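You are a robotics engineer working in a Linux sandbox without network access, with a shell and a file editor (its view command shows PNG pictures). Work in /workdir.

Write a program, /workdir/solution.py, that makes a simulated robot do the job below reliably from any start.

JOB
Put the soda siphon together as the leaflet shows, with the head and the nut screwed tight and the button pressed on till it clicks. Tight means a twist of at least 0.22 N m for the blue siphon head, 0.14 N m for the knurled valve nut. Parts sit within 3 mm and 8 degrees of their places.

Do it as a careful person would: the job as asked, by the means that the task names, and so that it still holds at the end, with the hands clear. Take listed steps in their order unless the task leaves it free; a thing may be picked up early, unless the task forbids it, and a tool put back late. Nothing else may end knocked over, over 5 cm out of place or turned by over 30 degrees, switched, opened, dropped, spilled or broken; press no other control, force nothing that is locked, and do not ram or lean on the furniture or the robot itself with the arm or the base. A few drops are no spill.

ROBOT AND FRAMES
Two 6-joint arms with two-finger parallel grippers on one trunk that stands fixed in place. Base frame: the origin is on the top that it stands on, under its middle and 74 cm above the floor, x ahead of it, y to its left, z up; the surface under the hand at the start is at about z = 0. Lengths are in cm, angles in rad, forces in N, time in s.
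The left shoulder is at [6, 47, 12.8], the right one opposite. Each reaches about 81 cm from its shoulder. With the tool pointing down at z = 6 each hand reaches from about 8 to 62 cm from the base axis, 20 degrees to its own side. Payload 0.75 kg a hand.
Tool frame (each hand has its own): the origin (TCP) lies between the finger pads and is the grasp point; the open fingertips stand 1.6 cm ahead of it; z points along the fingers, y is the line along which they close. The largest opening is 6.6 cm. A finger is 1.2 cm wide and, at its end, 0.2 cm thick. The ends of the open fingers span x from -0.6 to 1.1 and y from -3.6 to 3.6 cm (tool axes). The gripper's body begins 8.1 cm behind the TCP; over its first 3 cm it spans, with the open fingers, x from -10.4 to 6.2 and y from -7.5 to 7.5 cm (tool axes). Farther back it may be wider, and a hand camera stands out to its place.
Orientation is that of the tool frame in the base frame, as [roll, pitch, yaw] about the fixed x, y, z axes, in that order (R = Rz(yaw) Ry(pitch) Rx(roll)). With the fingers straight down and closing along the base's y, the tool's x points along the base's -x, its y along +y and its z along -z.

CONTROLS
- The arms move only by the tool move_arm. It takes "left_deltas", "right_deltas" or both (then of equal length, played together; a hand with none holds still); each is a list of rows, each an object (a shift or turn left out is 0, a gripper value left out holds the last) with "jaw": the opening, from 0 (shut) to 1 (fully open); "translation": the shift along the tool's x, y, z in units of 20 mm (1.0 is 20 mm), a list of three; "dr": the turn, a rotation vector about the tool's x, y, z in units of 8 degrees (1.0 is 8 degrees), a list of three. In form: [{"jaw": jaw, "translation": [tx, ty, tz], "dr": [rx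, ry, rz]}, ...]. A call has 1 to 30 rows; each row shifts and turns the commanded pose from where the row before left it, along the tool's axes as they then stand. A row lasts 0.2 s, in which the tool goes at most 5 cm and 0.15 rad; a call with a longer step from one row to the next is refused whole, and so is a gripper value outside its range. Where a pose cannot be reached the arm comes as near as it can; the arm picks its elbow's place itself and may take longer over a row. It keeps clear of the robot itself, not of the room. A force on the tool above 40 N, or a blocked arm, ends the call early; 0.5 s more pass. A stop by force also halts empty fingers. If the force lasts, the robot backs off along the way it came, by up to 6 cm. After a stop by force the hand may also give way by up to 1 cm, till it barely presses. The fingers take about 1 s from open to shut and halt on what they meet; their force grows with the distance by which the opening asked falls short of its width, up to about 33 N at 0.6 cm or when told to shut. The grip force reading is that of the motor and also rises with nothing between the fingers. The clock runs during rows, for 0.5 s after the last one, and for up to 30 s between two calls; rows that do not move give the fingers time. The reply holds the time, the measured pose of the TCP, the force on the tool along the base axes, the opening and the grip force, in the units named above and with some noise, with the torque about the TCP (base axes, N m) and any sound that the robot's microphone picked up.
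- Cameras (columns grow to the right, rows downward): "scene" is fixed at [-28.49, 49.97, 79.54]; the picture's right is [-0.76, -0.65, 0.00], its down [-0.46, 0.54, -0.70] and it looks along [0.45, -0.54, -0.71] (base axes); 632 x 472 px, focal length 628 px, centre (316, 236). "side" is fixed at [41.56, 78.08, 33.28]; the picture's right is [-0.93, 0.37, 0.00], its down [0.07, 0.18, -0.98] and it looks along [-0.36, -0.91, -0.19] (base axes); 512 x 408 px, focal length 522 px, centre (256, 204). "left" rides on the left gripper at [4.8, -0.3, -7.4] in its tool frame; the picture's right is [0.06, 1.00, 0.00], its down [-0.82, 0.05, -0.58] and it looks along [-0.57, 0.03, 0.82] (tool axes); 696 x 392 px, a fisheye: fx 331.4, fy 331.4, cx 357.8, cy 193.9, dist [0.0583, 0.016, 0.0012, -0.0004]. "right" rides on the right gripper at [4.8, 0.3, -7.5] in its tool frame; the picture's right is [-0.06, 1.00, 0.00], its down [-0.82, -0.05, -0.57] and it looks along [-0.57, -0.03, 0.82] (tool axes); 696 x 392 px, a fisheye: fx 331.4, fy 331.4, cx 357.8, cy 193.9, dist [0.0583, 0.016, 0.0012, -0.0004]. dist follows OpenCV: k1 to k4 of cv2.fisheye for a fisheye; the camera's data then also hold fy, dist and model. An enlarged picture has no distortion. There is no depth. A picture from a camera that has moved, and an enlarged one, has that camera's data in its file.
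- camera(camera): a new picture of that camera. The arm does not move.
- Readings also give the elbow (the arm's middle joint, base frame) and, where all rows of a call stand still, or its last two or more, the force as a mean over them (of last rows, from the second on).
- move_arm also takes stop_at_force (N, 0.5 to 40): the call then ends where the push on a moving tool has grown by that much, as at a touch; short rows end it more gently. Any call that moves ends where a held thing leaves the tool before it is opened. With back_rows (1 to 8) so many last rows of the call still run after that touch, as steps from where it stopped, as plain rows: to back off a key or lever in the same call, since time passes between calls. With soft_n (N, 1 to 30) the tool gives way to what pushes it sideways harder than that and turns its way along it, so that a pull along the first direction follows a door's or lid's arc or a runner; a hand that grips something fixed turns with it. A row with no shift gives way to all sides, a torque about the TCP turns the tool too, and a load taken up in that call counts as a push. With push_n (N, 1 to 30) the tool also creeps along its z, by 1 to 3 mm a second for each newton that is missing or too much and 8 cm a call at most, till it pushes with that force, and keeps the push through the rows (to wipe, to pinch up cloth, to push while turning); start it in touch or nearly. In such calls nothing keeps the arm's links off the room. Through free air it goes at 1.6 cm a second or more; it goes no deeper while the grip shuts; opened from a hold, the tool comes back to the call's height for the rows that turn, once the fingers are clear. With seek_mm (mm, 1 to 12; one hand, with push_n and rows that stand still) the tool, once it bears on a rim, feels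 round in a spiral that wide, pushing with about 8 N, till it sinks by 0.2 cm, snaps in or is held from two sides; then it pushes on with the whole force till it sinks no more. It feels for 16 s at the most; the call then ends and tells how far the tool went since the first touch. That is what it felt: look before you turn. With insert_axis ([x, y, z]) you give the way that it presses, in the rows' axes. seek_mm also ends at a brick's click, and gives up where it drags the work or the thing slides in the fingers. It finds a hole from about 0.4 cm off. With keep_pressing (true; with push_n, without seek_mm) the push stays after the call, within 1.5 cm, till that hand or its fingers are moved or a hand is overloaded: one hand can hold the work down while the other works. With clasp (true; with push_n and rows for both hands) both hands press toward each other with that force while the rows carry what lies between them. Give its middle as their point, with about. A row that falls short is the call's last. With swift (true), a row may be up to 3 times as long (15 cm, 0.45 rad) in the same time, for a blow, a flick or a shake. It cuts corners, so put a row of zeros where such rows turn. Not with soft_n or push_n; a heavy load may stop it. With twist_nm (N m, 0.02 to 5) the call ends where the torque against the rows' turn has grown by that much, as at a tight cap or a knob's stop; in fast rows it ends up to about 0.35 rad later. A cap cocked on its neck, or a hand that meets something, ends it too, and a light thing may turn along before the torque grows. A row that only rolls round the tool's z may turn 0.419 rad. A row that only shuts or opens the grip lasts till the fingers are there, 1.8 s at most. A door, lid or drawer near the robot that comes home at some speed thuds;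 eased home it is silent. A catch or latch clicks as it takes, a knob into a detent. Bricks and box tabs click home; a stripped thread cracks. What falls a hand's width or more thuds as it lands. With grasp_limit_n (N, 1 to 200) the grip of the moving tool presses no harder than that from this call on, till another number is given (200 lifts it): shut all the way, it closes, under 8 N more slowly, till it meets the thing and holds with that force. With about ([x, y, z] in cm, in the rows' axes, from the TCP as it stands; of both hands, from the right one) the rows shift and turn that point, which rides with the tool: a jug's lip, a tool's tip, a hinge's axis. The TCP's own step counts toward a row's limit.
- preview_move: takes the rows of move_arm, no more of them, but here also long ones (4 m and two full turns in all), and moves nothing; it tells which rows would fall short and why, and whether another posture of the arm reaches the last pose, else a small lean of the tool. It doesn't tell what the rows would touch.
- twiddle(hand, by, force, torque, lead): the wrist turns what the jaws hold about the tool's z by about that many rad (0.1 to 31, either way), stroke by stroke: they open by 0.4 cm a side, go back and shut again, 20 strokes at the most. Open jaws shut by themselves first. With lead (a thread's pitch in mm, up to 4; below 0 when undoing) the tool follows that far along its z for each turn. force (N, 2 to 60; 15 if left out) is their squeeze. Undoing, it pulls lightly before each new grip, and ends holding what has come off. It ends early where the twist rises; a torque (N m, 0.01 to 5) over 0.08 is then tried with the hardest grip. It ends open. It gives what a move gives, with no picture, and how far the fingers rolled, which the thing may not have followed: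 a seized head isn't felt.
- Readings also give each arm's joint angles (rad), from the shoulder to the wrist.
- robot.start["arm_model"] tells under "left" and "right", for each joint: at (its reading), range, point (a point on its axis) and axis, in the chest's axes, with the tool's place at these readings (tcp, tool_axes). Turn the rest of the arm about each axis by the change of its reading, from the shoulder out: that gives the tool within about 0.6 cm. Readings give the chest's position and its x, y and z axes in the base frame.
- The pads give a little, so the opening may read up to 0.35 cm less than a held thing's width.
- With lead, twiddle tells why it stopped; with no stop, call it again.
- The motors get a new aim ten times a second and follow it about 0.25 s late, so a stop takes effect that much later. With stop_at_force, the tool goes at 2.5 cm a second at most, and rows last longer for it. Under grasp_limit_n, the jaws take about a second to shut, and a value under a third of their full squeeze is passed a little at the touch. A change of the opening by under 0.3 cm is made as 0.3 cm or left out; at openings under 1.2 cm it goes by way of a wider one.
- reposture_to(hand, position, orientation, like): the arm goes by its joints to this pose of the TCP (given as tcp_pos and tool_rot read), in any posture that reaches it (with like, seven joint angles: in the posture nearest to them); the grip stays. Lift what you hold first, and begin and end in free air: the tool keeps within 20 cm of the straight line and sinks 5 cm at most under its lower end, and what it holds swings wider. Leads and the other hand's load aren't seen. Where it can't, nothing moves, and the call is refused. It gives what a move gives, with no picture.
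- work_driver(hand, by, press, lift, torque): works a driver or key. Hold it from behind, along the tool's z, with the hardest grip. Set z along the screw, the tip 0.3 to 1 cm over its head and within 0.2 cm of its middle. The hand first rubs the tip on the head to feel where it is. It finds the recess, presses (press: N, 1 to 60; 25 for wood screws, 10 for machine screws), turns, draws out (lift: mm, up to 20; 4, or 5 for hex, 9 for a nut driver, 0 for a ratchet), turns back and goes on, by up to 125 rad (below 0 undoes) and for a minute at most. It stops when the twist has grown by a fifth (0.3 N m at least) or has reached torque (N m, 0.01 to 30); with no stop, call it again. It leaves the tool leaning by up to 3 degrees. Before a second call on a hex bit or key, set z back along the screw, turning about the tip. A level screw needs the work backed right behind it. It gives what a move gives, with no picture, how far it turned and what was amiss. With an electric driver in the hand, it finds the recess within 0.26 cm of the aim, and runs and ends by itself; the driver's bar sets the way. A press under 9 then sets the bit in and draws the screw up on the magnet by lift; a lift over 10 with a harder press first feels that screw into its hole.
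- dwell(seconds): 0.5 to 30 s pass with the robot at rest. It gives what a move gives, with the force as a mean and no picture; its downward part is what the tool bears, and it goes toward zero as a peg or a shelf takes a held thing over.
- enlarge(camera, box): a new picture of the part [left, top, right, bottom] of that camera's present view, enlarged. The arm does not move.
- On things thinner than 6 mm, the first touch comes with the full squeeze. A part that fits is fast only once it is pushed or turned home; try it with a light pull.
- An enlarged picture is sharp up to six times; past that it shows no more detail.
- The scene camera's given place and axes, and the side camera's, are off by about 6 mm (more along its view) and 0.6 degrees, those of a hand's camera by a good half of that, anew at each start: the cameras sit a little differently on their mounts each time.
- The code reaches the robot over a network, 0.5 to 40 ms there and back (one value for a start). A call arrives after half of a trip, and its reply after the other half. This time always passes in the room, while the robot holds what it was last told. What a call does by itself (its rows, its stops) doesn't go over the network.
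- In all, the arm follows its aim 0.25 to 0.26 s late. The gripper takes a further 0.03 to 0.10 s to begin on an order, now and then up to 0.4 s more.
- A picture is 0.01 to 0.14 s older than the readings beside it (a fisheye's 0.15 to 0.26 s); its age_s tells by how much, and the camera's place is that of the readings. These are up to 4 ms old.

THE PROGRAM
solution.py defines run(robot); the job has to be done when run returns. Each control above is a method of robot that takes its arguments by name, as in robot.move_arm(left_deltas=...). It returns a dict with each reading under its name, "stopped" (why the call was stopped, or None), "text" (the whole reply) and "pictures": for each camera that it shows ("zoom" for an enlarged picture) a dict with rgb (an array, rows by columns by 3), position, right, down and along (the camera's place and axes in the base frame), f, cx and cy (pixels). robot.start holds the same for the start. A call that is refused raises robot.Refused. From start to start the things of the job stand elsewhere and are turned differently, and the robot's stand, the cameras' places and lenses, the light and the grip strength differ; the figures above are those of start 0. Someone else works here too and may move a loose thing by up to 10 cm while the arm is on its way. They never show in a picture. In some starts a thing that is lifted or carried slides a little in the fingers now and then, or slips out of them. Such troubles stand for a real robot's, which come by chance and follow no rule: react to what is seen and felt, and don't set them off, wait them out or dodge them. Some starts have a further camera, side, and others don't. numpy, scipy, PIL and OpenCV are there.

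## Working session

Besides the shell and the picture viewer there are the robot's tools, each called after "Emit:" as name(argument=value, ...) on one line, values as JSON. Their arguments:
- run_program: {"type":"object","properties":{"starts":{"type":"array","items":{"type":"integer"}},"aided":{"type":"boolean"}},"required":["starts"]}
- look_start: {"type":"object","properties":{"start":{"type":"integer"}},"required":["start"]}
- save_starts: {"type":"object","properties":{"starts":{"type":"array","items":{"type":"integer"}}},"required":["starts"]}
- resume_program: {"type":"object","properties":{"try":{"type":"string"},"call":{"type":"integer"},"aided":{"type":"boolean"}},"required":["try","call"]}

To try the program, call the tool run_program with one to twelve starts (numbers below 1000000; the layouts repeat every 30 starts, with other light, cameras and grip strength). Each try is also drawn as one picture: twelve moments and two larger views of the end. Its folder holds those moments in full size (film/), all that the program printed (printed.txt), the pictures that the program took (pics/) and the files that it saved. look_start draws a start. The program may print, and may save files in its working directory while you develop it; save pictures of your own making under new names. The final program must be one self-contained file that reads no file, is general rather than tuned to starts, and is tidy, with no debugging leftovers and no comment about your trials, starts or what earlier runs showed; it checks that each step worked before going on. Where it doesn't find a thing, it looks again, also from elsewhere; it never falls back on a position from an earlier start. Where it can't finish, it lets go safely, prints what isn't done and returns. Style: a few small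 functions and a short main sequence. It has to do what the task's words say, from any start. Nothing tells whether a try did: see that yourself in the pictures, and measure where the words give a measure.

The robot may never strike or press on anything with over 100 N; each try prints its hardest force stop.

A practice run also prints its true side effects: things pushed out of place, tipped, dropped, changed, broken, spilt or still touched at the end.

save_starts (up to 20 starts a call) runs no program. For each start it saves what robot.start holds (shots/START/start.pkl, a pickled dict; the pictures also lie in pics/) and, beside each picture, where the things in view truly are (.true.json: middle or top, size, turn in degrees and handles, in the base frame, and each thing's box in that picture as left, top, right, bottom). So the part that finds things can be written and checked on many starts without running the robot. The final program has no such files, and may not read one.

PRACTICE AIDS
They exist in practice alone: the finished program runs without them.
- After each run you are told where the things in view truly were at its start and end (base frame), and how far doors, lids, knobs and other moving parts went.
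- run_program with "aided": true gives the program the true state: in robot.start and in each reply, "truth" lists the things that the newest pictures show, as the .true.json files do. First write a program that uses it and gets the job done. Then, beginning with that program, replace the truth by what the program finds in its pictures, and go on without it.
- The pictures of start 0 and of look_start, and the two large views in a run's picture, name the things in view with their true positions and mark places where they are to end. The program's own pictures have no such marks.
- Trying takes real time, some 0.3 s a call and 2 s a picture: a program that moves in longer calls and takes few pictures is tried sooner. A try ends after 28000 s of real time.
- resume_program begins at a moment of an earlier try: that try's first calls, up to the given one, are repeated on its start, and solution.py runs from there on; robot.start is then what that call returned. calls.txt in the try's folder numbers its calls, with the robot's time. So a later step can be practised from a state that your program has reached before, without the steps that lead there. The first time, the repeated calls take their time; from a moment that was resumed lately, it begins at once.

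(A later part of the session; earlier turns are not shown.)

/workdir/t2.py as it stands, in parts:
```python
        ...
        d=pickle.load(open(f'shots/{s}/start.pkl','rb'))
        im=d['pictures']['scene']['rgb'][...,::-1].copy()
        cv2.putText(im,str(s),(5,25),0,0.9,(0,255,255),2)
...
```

View /workdir/v/sc0.jpg

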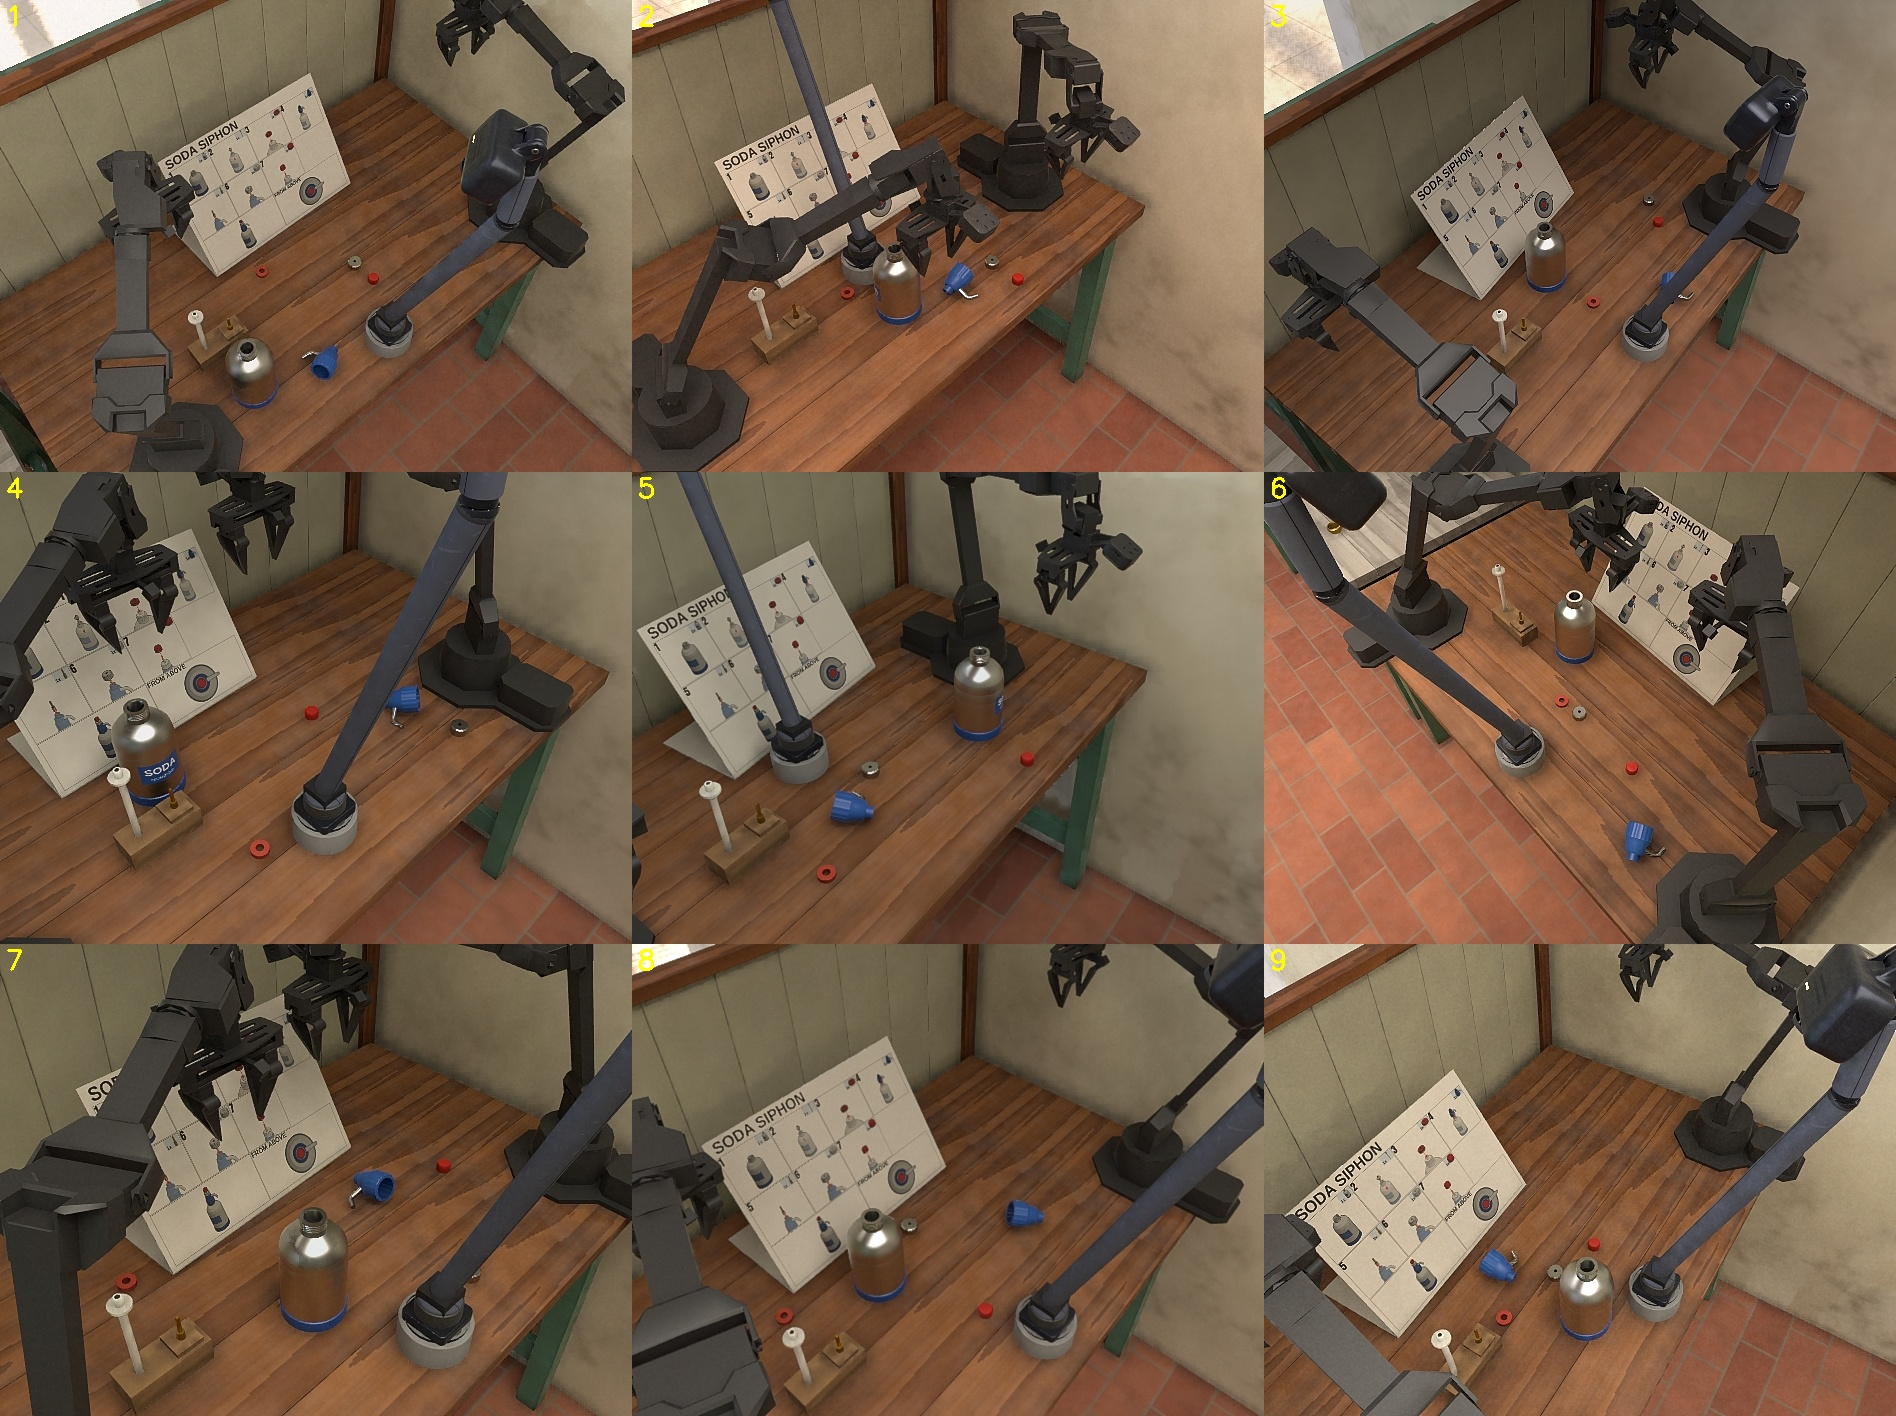

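View /workdir/v/sc1.jpg

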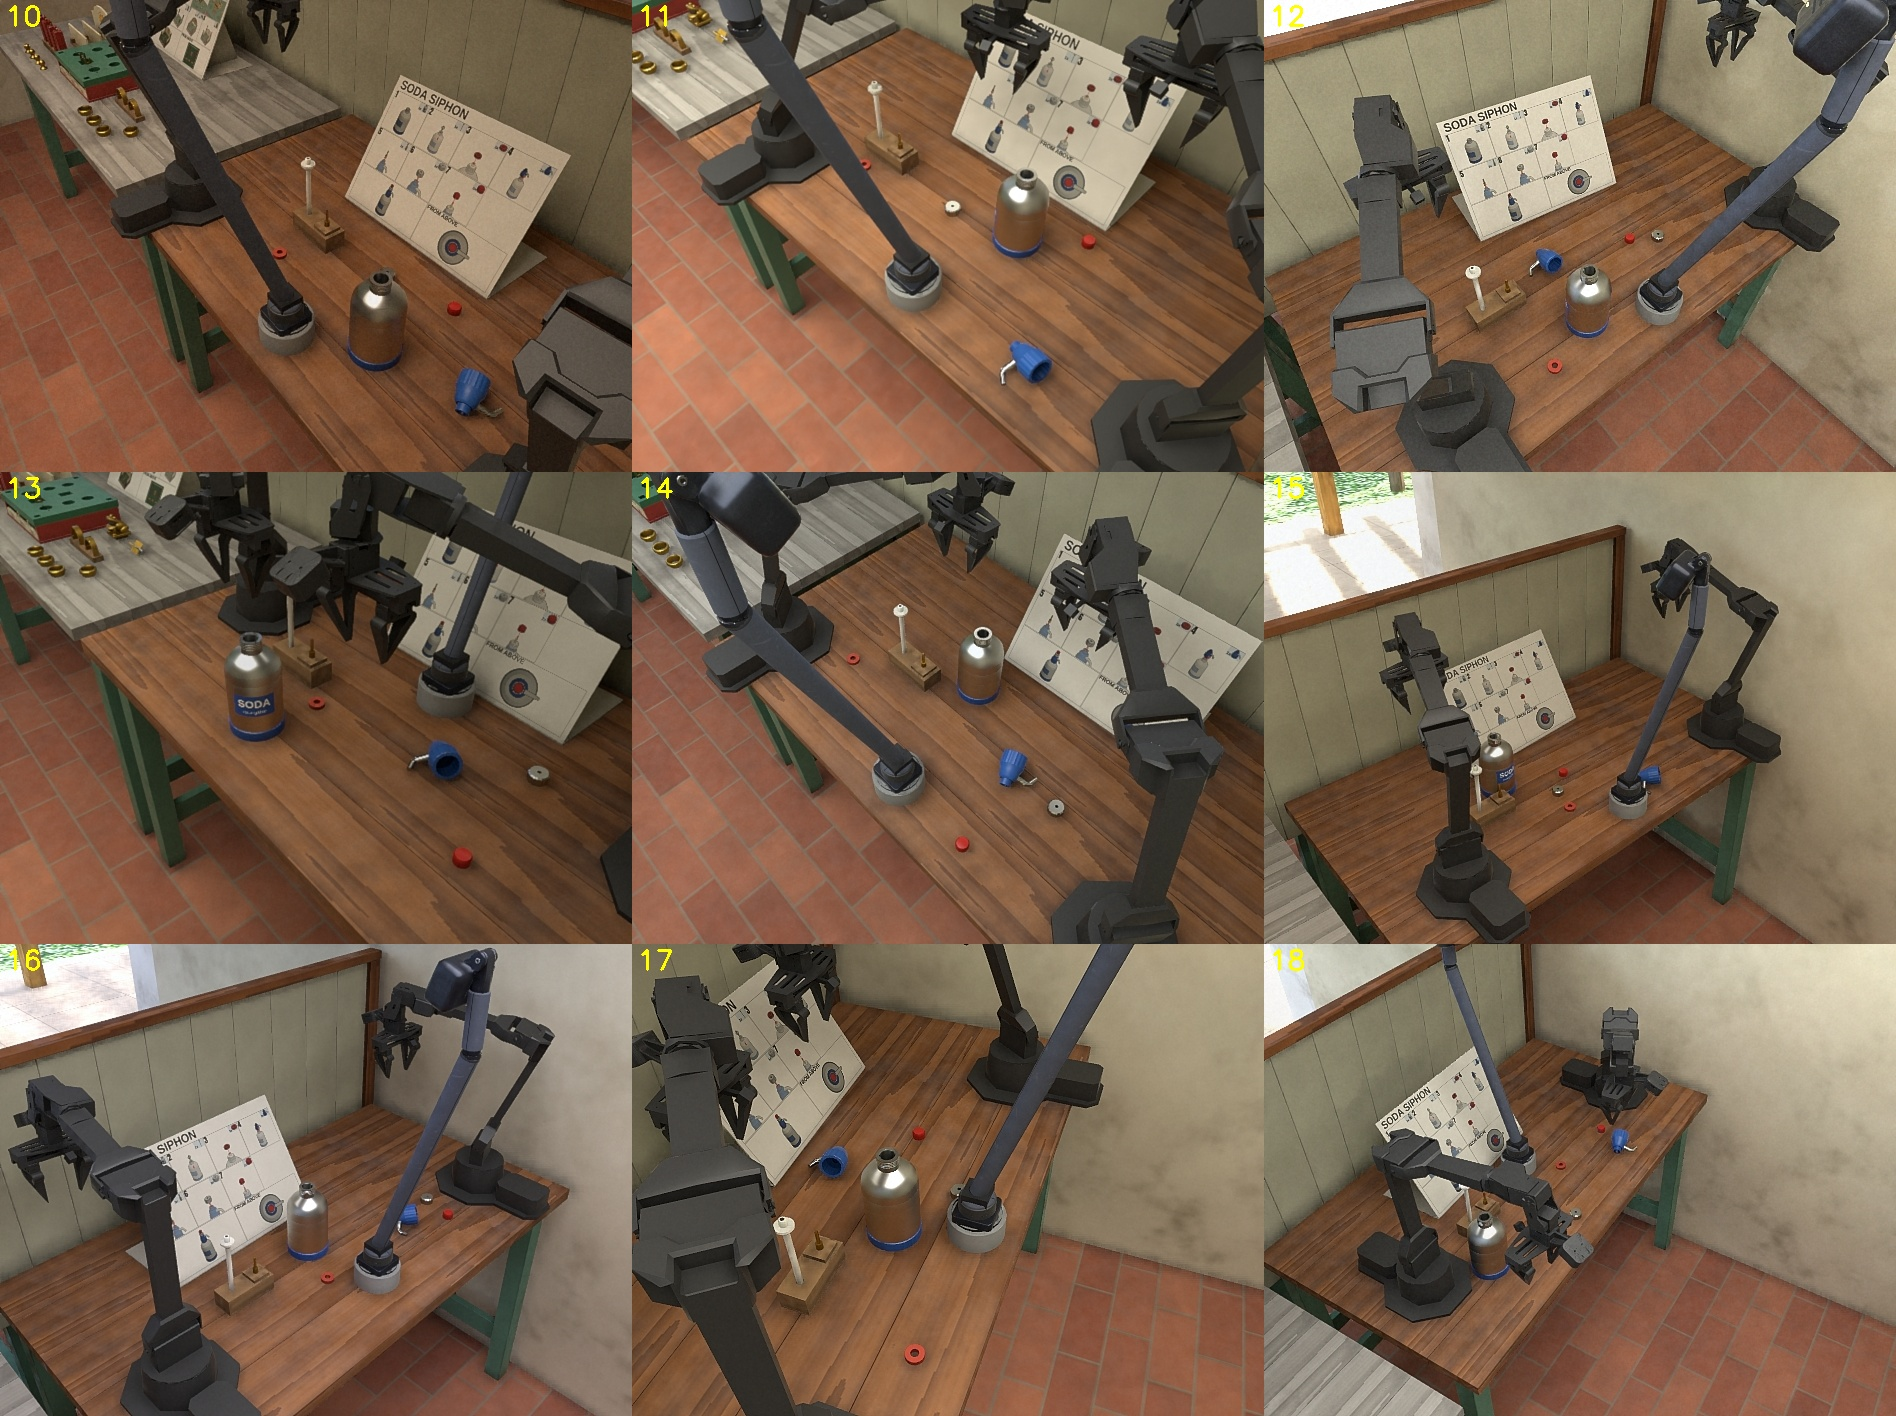

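```bash
cd /workdir; cat > solution.py <<'E'
import numpy as np, cv2
def run(robot):
    tr = robot.start.get("truth")
    print(tr if tr is None else str(tr)[:3000])
    for cam in ("scene","side"):
        r = robot.camera(camera=cam)
        t = r["truth"]
        t = t["things"] if isinstance(t,dict) and "things" in t else t
        print(cam, str(t)[:300])
        try:
            for th in t:
                b = th["box"]
                cx,cy=(b[0]+b[2])/2,(b[1]+b[3])/2
                h=max(b[2]-b[0],(b[3]-b[1])*1.3,60)*0.6
                H,W=r["pictures"][cam]["rgb"].shape[:2]
                box=[max(0,int(cx-h)),max(0,int(cy-h*.75)),min(W,int(cx+h)),min(H,int(cy+h*.75))]
                z=robot.enlarge(camera=cam,box=box)
                p=z["pictures"]["zoom"]
                print(th["name"],box,p["rgb"].shape,{k:v for k,v in p.items() if k!="rgb"})
                cv2.imwrite(f"z_{cam}_{th['name'].split()[-1]}.png",p["rgb"][...,::-1])
        except Exception as e:
            print("err",repr(e))
E
```

```text
(no output)
```

Emit:
run_program(starts=[10], aided=true)

```text
start 10: the program ran to its end; ended at 0 s after 2 calls; force stops 0; side effects: none; picture: runs/003_start10/film.png
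truly, at the start (base frame, cm): steel siphon bottle middle [10.3, -12.1, 8.8], turned 137.0 degrees; dip tube middle [21.0, 22.2, 9.2], turned -90.0 degrees; red neck seal middle [10.7, 18.5, 0.5], turned 39.0 degrees; brass valve pin middle [21.0, 15.8, 6.4], turned -90.0 degrees; blue siphon head middle [15.9, -30.5, 1.6], turned -61.0 degrees; knurled valve nut middle [24.0, 0.0, 0.9], turned -95.0 degrees; red thumb button middle [28.0, -14.3, 0.8], turned 72.0 degrees
truly, at the end (base frame, cm): steel siphon bottle middle [10.3, -12.1, 8.8], turned 137.0 degrees; dip tube middle [21.0, 22.2, 9.2], turned -90.0 degrees; red neck seal middle [10.7, 18.5, 0.5], turned 39.0 degrees; brass valve pin middle [21.0, 15.8, 6.4], turned -90.0 degrees; blue siphon head middle [15.9, -30.5, 1.6], turned -61.0 degrees; knurled valve nut middle [24.0, 0.0, 0.9], turned -95.0 degrees; red thumb button middle [28.0, -14.3, 0.8], turned 72.0 degrees
[{'name': 'steel siphon bottle', 'centre': [10.3, -12.1, 8.8], 'size': [9.6, 9.4, 17.5], 'yaw': 137.0, 'tilt': 0, 'foot_top_z': [0.0, 17.5]}, {'name': 'dip tube', 'centre': [21.0, 22.2, 9.2], 'size': [2.9, 2.9, 17.6], 'yaw': -90.0, 'tilt': 0, 'foot_top_z': [0.4, 18.0]}, {'name': 'red neck seal', 'centre': [10.7, 18.5, 0.5], 'size': [3.0, 3.0, 0.9], 'yaw': 39.0, 'tilt': 0, 'foot_top_z': [0.0, 0.9]}, {'name': 'brass valve pin', 'centre': [21.0, 15.8, 6.4], 'size': [1.1, 1.1, 4.7], 'yaw': -90.0, 'tilt': 0, 'foot_top_z': [4.0, 8.7]}, {'name': 'blue siphon head', 'centre': [15.9, -30.5, 1.6], 'size': [8.4, 4.9, 6.6], 'yaw': -61.0, 'tilt': 105, 'foot_top_z': [-2.8, 6.1]}, {'name': 'knurled valve nut', 'centre': [24.0, 0.0, 0.9], 'size': [3.2, 3.2, 1.7], 'yaw': -95.0, 'tilt': 0, 'foot_top_z': [0.0, 1.7]}, {'name': 'red thumb button',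 'centre': [28.0, -14.3, 0.8], 'size': [2.6, 2.6, 1.6], 'yaw': 72.0, 'tilt': 0, 'foot_top_z': [0.0, 1.7]}]
scene [{'name': 'steel siphon bottle', 'centre': [10.3, -12.1, 8.8], 'size': [9.6, 9.4, 17.5], 'yaw': 137.0, 'tilt': 0, 'foot_top_z': [0.0, 17.5]}, {'name': 'dip tube', 'centre': [21.0, 22.2, 9.2], 'size': [2.9, 2.9, 17.6], 'yaw': -90.0, 'tilt': 0, 'foot_top_z': [0.4, 18.0]}, {'name': 'red neck seal', 'ce
err KeyError('box')
side [{'name': 'steel siphon bottle', 'centre': [10.3, -12.1, 8.8], 'size': [9.6, 9.4, 17.5], 'yaw': 137.0, 'tilt': 0, 'foot_top_z': [0.0, 17.5]}, {'name': 'dip tube', 'centre': [21.0, 22.2, 9.2], 'size': [2.9, 2.9, 17.6], 'yaw': -90.0, 'tilt': 0, 'foot_top_z': [0.4, 18.0]}, {'name': 'red neck seal', 'ce
err KeyError('box')
```

```bash
cd /workdir; cat > solution.py <<'E'
import numpy as np, cv2
def run(robot):
    boxes={"leaf":[335,65,585,305],"leafa":[365,75,475,160],"leafb":[460,110,575,210],"leafc":[345,135,455,225],"leafd":[420,165,530,275],"tube":[270,150,370,260],"bottle":[320,262,440,375],"head":[445,362,515,422],"button":[430,295,480,325],"seal":[255,235,305,270]}
    for k,box in boxes.items():
        z=robot.enlarge(camera="scene",box=box)
        p=z["pictures"]["zoom"]
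        print(k,box,p["rgb"].shape,{k:v for k,v in p.items() if k!="rgb"})
        cv2.imwrite(f"z_{k}.png",p["rgb"][...,::-1])
    print(z["text"])
    print([m for m in dir(robot) if not m.startswith("_")])
E
ls runs runs/*
```

```text
runs:
003_start10

runs/003_start10:
calls.txt
film
film.png
pics
printed.txt
solution.py
```

Emit:
run_program(starts=[10])

```text
start 10: the program ran to its end; ended at 0 s after 10 calls; force stops 0; side effects: none; picture: runs/004_start10/film.png
truly, at the start (base frame, cm): steel siphon bottle middle [10.3, -12.1, 8.8], turned 137.0 degrees; dip tube middle [21.0, 22.2, 9.2], turned -90.0 degrees; red neck seal middle [10.7, 18.5, 0.5], turned 39.0 degrees; brass valve pin middle [21.0, 15.8, 6.4], turned -90.0 degrees; blue siphon head middle [15.9, -30.5, 1.6], turned -61.0 degrees; knurled valve nut middle [24.0, 0.0, 0.9], turned -95.0 degrees; red thumb button middle [28.0, -14.3, 0.8], turned 72.0 degrees
truly, at the end (base frame, cm): steel siphon bottle middle [10.3, -12.1, 8.8], turned 137.0 degrees; dip tube middle [21.0, 22.2, 9.2], turned -90.0 degrees; red neck seal middle [10.7, 18.5, 0.5], turned 39.0 degrees; brass valve pin middle [21.0, 15.8, 6.4], turned -90.0 degrees; blue siphon head middle [15.9, -30.5, 1.6], turned -61.0 degrees; knurled valve nut middle [24.0, 0.0, 0.9], turned -95.0 degrees; red thumb button middle [28.0, -14.3, 0.8], turned 72.0 degrees
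ay([-34.59, -57.57,  79.92]), 'right': array([ 0.8044, -0.594 ,  0.    ]), 'down': array([-0.3798, -0.5143, -0.7689]), 'along': array([ 0.4568,  0.6185, -0.6394]), 'f': 3136.9, 'cx': -261.5, 'cy': 894.0, 'age_s': 0.031}
leafb [460, 110, 575, 210] (472, 632, 3) {'position': array([-34.59, -57.57,  79.92]), 'right': array([ 0.8044, -0.594 ,  0.    ]), 'down': array([-0.3798, -0.5143, -0.7689]), 'along': array([ 0.4568,  0.6185, -0.6394]), 'f': 2666.4, 'cx': -635.1, 'cy': 594.7, 'age_s': 0.017}
leafc [345, 135, 455, 225] (472, 632, 3) {'position': array([-34.59, -57.57,  79.92]), 'right': array([ 0.8044, -0.594 ,  0.    ]), 'down': array([-0.3798, -0.5143, -0.7689]), 'along': array([ 0.4568,  0.6185, -0.6394]), 'f': 2962.7, 'cx': -124.5, 'cy': 529.7, 'age_s': 0.037}
leafd [420, 165, 530, 275] (472, 632, 3) {'position': array([-34.59, -57.57,  79.92]), 'right': array([ 0.8044, -0.594 ,  0.    ]), 'down': array([-0.3798, -0.5143, -0.7689]), 'along': array([ 0.4568,  0.6185, -0.6394]), 'f': 2424.0, 'cx': -366.3, 'cy': 304.7, 'age_s': 0.047}
tube [270, 150, 370, 260] (472, 632, 3) {'position': array([-34.59, -57.57,  79.92]), 'right': array([ 0.8044, -0.594 ,  0.    ]), 'down': array([-0.3798, -0.5143, -0.7689]), 'along': array([ 0.4568,  0.6185, -0.6394]), 'f': 2424.0, 'cx': 298.8, 'cy': 369.0, 'age_s': 0.034}
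bottle [320, 262, 440, 375] (472, 632, 3) {'position': array([-34.59, -57.57,  79.92]), 'right': array([ 0.8044, -0.594 ,  0.    ]), 'down': array([-0.3798, -0.5143, -0.7689]), 'along': array([ 0.4568,  0.6185, -0.6394]), 'f': 2359.6, 'cx': 48.7, 'cy': -108.6, 'age_s': 0.02}
head [445, 362, 515, 422] (472, 632, 3) {'position': array([-34.59, -57.57,  79.92]), 'right': array([ 0.8044, -0.594 ,  0.    ]), 'down': array([-0.3798, -0.5143, -0.7689]), 'along': array([ 0.4568,  0.6185, -0.6394]), 'f': 4444.0, 'cx': -974.1, 'cy': -991.2, 'age_s': 0.03}
button [430, 295, 480, 325] (472, 632, 3) {'position': array([-34.59, -57.57,  79.92]), 'right': array([ 0.8044, -0.594 ,  0.    ]), 'down': array([-0.3798, -0.5143, -0.7689]), 'along': array([ 0.4568,  0.6185, -0.6394]), 'f': 7140.5, 'cx': -1441.0, 'cy': -699.4, 'age_s': 0.017}
seal [255, 235, 305, 270] (472, 632, 3) {'position': array([-34.59, -57.57,  79.92]), 'right': array([ 0.8044, -0.594 ,  0.    ]), 'down': array([-0.3798, -0.5143, -0.7689]), 'along': array([ 0.4568,  0.6185, -0.6394]), 'f': 7140.5, 'cx': 771.0, 'cy': 27.4, 'age_s': 0.037}
12.64 times; it has an f, cx and cy of its own
['Refused', 'start']
```

```bash
cd /workdir; ls runs/004_start10 runs/004_start10/pics; cat > mont.py <<'E'
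import numpy as np,cv2,sys
def mont(ims,cols,w,h,labels=None):
    rows=(len(ims)+cols-1)//cols
    M=np.zeros((rows*h,cols*w,3),np.uint8)
    for i,im in enumerate(ims):
        s=min(w/im.shape[1],h/im.shape[0]); im=cv2.resize(im,None,fx=s,fy=s,interpolation=cv2.INTER_AREA if s<1 else cv2.INTER_CUBIC)[:h,:w].copy()
        if labels: cv2.putText(im,str(labels[i]),(4,16),0,0.5,(0,255,255),1)
        M[i//cols*h:i//cols*h+im.shape[0],i%cols*w:i%cols*w+im.shape[1]]=im
    return M
if __name__=="__main__":
    out,cols,w=sys.argv[1],int(sys.argv[2]),int(sys.argv[3])
    fs=sys.argv[4:]
    ims=[cv2.imread(f) for f in fs]
    h=int(w*max(i.shape[0]/i.shape[1] for i in ims))
    cv2.imwrite(out,mont(ims,cols,w,h,[f.split('/')[-1][:-4] for f in fs]))
E
python3 mont.py v/a.jpg 3 632 runs/004_start10/z_{leaf,leafa,leafb,leafc,leafd,tube,bottle,head,seal}.png
```

```text
runs/004_start10:
calls.txt
film
film.png
pics
printed.txt
solution.py
z_bottle.png
z_button.png
z_head.png
z_leaf.png
z_leafa.png
z_leafb.png
z_leafc.png
z_leafd.png
z_seal.png
z_tube.png

runs/004_start10/pics:
000_left.json
000_left.png
000_right.json
000_right.png
000_scene.json
000_scene.png
000_side.json
000_side.png
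001_zoom.json
001_zoom.png
002_zoom.json
002_zoom.png
003_zoom.json
003_zoom.png
004_zoom.json
004_zoom.png
005_zoom.json
005_zoom.png
006_zoom.json
006_zoom.png
007_zoom.json
007_zoom.png
008_zoom.json
008_zoom.png
009_zoom.json
009_zoom.png
010_zoom.json
010_zoom.png
```

View /workdir/v/a.jpg

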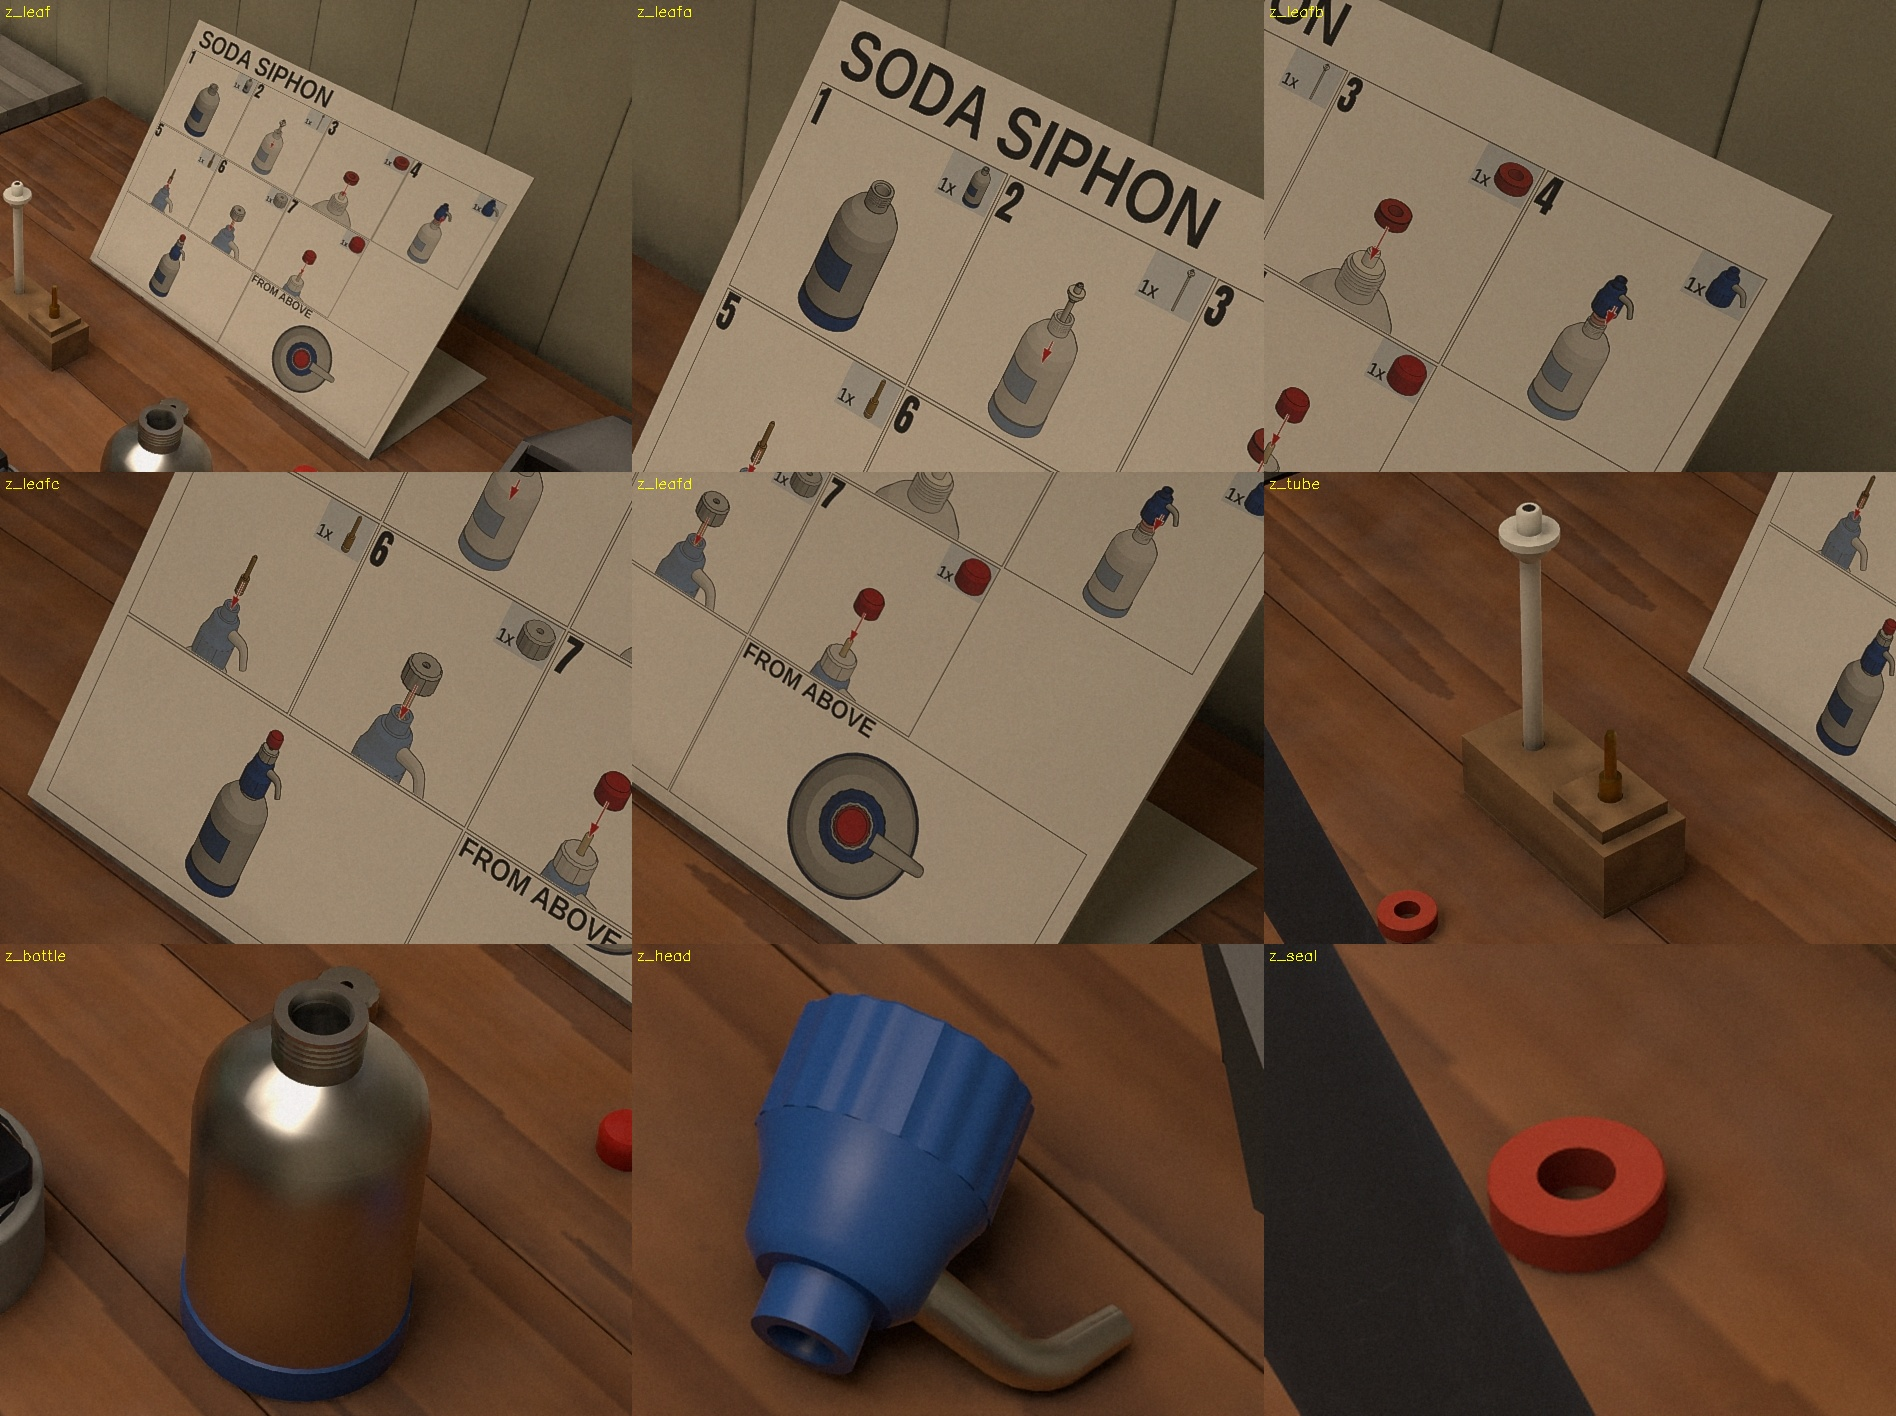

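View /workdir/runs/004_start10/film.png

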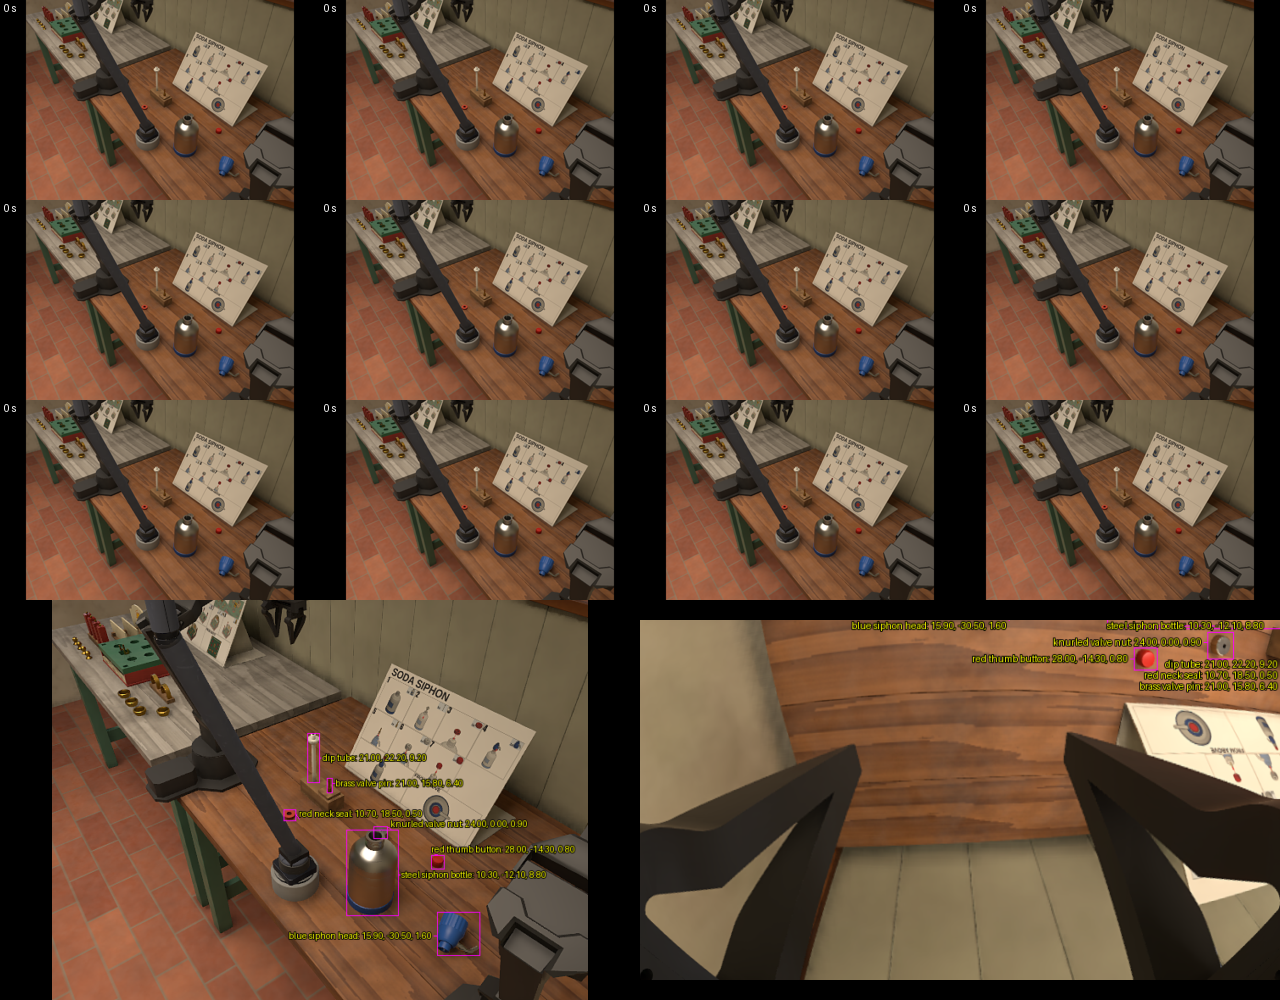

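```bash
cd /workdir; mkdir -p dev; cat > dev/kin.py <<'E'
import numpy as np
from scipy.spatial.transform import Rotation as Rot
def rv(v): return Rot.from_rotvec(v).as_matrix()
def logm(R): return Rot.from_matrix(R).as_rotvec()
def Rz(a): return rv([0,0,a])
def Ry(a): return rv([0,a,0])
def Rx(a): return rv([a,0,0])
SH={'left':np.array([6,47,12.8]),'right':np.array([6,-47,12.8])}
SG={'left':-1,'right':1}
LO=np.array([-3.05433,-1.81514,0.03491,-3.05433,-1.8326,-3.05433]);HI=np.array([3.05433,1.22173,3.10669,3.05433,2.19911,3.05433])
def fk(h,q,full=False):
    s=SG[h]
    R0=Rz(s*q[0]);R1=R0@Ry(q[1]); e=SH[h]+R1@[6,0,30.]
    R2=R1@Ry(q[2]); w=e+R2@[0,0,30.]
    R3=R2@Rz(s*q[3]);R4=R3@Ry(q[4]);R=R4@Rz(s*q[5])
    p=w+R@[0,0,20.]
    if full: return p,R,[SH[h],SH[h],e,w,w,w],[s*R0[:,2],R0[:,1],R0[:,1],s*R2[:,2],R3[:,1],s*R[:,2]]
    return p,R
def jac(h,q):
    p,R,pts,ax=fk(h,q,True)
    return np.array([np.r_[np.cross(a,p-o),a] for o,a in zip(pts,ax)]).T
def ik(h,p,R):
    s=SG[h]; w=np.asarray(p)-20*R[:,2]-SH[h]
    a=np.arctan2(w[1],w[0]); r=np.hypot(w[0],w[1]); d=np.linalg.norm(w); L1=np.hypot(6,30)
    c=(d*d-L1*L1-900)/(60*L1)
    if abs(c)>1: return None
    b=np.arccos(c); o=np.arctan2(6,30)
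    q1=np.arctan2(r,w[2])-np.arctan2(30*np.sin(b),L1+30*np.cos(b))-o; q2=b+o
    M=(Rz(a)@Ry(q1+q2)).T@R
    q4=np.arccos(np.clip(M[2,2],-1,1)); q3=np.arctan2(M[1,2],M[0,2]); q5=np.arctan2(M[2,1],-M[2,0])
    return np.array([s*a,q1,q2,s*q3,q4,s*q5])
def down(yaw=0.):
    "tool down; yaw = direction of the tool's -x (camera looks that way)"
    return Rz(yaw)@Ry(np.pi)
def q6(r,h):
    q=np.array(r[h+'_joint angles']); return q[[0,1,3,4,5,6]]
def pose(r,h): return np.array(r[h+'_tcp_pos']),Rot.from_euler('xyz',r[h+'_tool_rot']).as_matrix()
E
cat > dev/exp_base.py <<'E'
import pickle,time,cv2
class Log:
    def __init__(s,robot):
        s.robot=robot; s.log=[('start',{},robot.start)]; s.r=robot.start
        s.cmd={h:pose(robot.start,h) for h in SH}
    def call(s,name,tag=None,**k):
        t=time.time()
        r=getattr(s.robot,name)(**k)
        s.log.append((name,dict(k,tag=tag,cmd={h:v for h,v in s.cmd.items()},wall=time.time()-t),r))
        if 'left_tcp_pos' in r: s.r=r
        return r
    def save(s):
        pickle.dump([(a,b,dict(c)) for a,b,c in s.log],open('log.pkl','wb'))
    def go(s,h,p,R=None,jaw=None,v=2.,w=0.12,hold=0,tag=None,**k):
        p0,R0=s.cmd[h]; p=np.asarray(p,float); R=R0 if R is None else R
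        a=logm(R0.T@R); n=int(max(1,np.ceil(np.linalg.norm(p-p0)/v),np.ceil(np.linalg.norm(a)/w)))
        rows=[]
        for i in range(n):
            Ri=R0@rv(a*i/n)
            row={'translation':list(map(float,Ri.T@(p-p0)/n/2)),'dr':list(map(float,np.degrees(a)/n/8))}
            if jaw is not None: row['jaw']=jaw
            rows.append(row)
        rows+=[{'translation':[0,0,0]}]*hold
        s.cmd[h]=(p,R)
        for i in range(0,len(rows),30):
            r=s.call('move_arm',tag=tag,**{h+'_deltas':rows[i:i+30]},**k)
            if r['stopped']: print('STOPPED',r['stopped']); break
        return r
    def show(s,h,tag=''):
        p,R=pose(s.r,h); pc,Rc=s.cmd[h]
        qc=ik(h,pc,Rc)
        print(tag,'t%.1f'%s.r['time_s'],'p',p,'e',np.round(p-pc,2),'er',np.round(np.degrees(logm(R@Rc.T)),2),'dq',None if qc is None else np.round((q6(s.r,h)-qc)*1000).astype(int),'F',s.r[h+'_force'],'M',s.r[h+'_moment'],'o',s.r[h+'_opening'],s.r[h+'_gripper_force'])
E
cat > dev/e1.py <<'E'
def run(robot):
    L=Log(robot); h='left'
    try:
        L.show(h,'start')
        p,R=L.cmd[h]
        for i in range(2):
            r=L.go(h,p); L.show(h,'zero')
        print(r['text']); print(list(r['pictures']), L.log[-1][1]['wall'])
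        L.go(h,[30,25,28],down(-0.7)); L.show(h,'go')
        L.go(h,[30,25,28],hold=5); L.show(h,'hold')
        p=np.array([30,25,28.])
        for ax in range(3):
            for d in [1]*5+[-1]*8:
                p[ax]+=0.2*d; L.go(h,p.copy()); L.show(h,f'ax{ax} {d}')
        r=L.call('preview_move',left_deltas=[{'translation':[0,-25,0]}]); print(r['text'])
    finally: L.save()
E
cat > b.sh <<'E'
#!/bin/bash
cd /workdir; cat dev/kin.py dev/exp_base.py "$@" > solution.py; python3 -m py_compile solution.py
E
chmod +x b.sh; ./b.sh dev/e1.py; python3 - <<'E'
import sys; sys.path.insert(0,'dev')
from kin import *
import pickle
for s in range(0,40,5):
    d=pickle.load(open(f'shots/{s}/start.pkl','rb'))
    for h in SH:
        p,R=pose(d,h); q=q6(d,h); p2,R2=fk(h,q)
        print(np.round(p2-p,2),np.round(logm(R2@R.T),3),np.round(ik(h,p,R)-q,3), np.round(R.T@(d['pictures'][h]['position']-p),2))
E
```

```text
[ 0.06 -0.04 -0.07] [-0.001 -0.001  0.001] [ 0.    -0.001 -0.001  0.001  0.003 -0.001] [ 4.76 -0.23 -7.39]
[0.02 0.01 0.01] [0.001 0.001 0.   ] [ 0.001 -0.001  0.002 -0.001 -0.001  0.001] [ 4.79  0.18 -7.43]
[ 0.04 -0.03 -0.01] [ 0.001 -0.    -0.002] [-0.001 -0.001  0.001  0.001  0.001  0.001] [ 4.74 -0.38 -7.41]
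[ 0.02  0.02 -0.01] [0.    0.    0.001] [-0.    -0.001  0.    -0.     0.     0.001] [ 4.88  0.34 -7.42]
[ 0.03  0.01 -0.01] [ 0.     0.002 -0.001] [ 0.    -0.002  0.002  0.    -0.002  0.001] [ 4.81 -0.38 -7.44]
[ 0.09  0.05 -0.04] [ 0.    -0.     0.003] [-0.001 -0.003  0.001 -0.     0.002  0.002] [ 4.8   0.37 -7.43]
[ 0.06 -0.04 -0.04] [-0.001  0.001 -0.003] [ 0.    -0.002  0.001 -0.001  0.001  0.002] [ 4.89 -0.2  -7.41]
[ 0.    0.   -0.04] [-0.     0.002 -0.001] [-0.    -0.001 -0.001  0.    -0.001 -0.001] [ 4.7   0.29 -7.41]
[ 0.09  0.   -0.04] [0.    0.001 0.001] [ 0.002 -0.003  0.002 -0.     0.     0.   ] [ 4.68 -0.27 -7.43]
[ 0.03 -0.03 -0.03] [0.001 0.002 0.001] [ 0.002 -0.002  0.001 -0.001 -0.001  0.002] [ 4.82  0.24 -7.44]
[0.06 0.01 0.04] [-0.    -0.001 -0.   ] [ 0.001 -0.002  0.003 -0.    -0.001  0.001] [ 4.7  -0.3  -7.45]
[ 0.03  0.01 -0.04] [-0.     0.002  0.001] [-0.001 -0.002  0.     0.    -0.001  0.   ] [ 4.85  0.28 -7.46]
[ 0.03 -0.    0.02] [-0.001  0.     0.001] [ 0.001 -0.     0.001 -0.001  0.    -0.   ] [ 4.68 -0.24 -7.43]
[-0.03  0.05 -0.01] [0.    0.    0.003] [-0.001 -0.001  0.001 -0.    -0.     0.002] [ 4.87  0.18 -7.43]
[ 0.02  0.   -0.03] [-0.     0.002 -0.   ] [ 0.    -0.002  0.001 -0.    -0.001  0.   ] [ 4.75 -0.24 -7.45]
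[ 0.06 -0.01 -0.01] [0. 0. 0.] [ 0.001 -0.002  0.001 -0.     0.     0.001] [ 4.82  0.19 -7.44]
```

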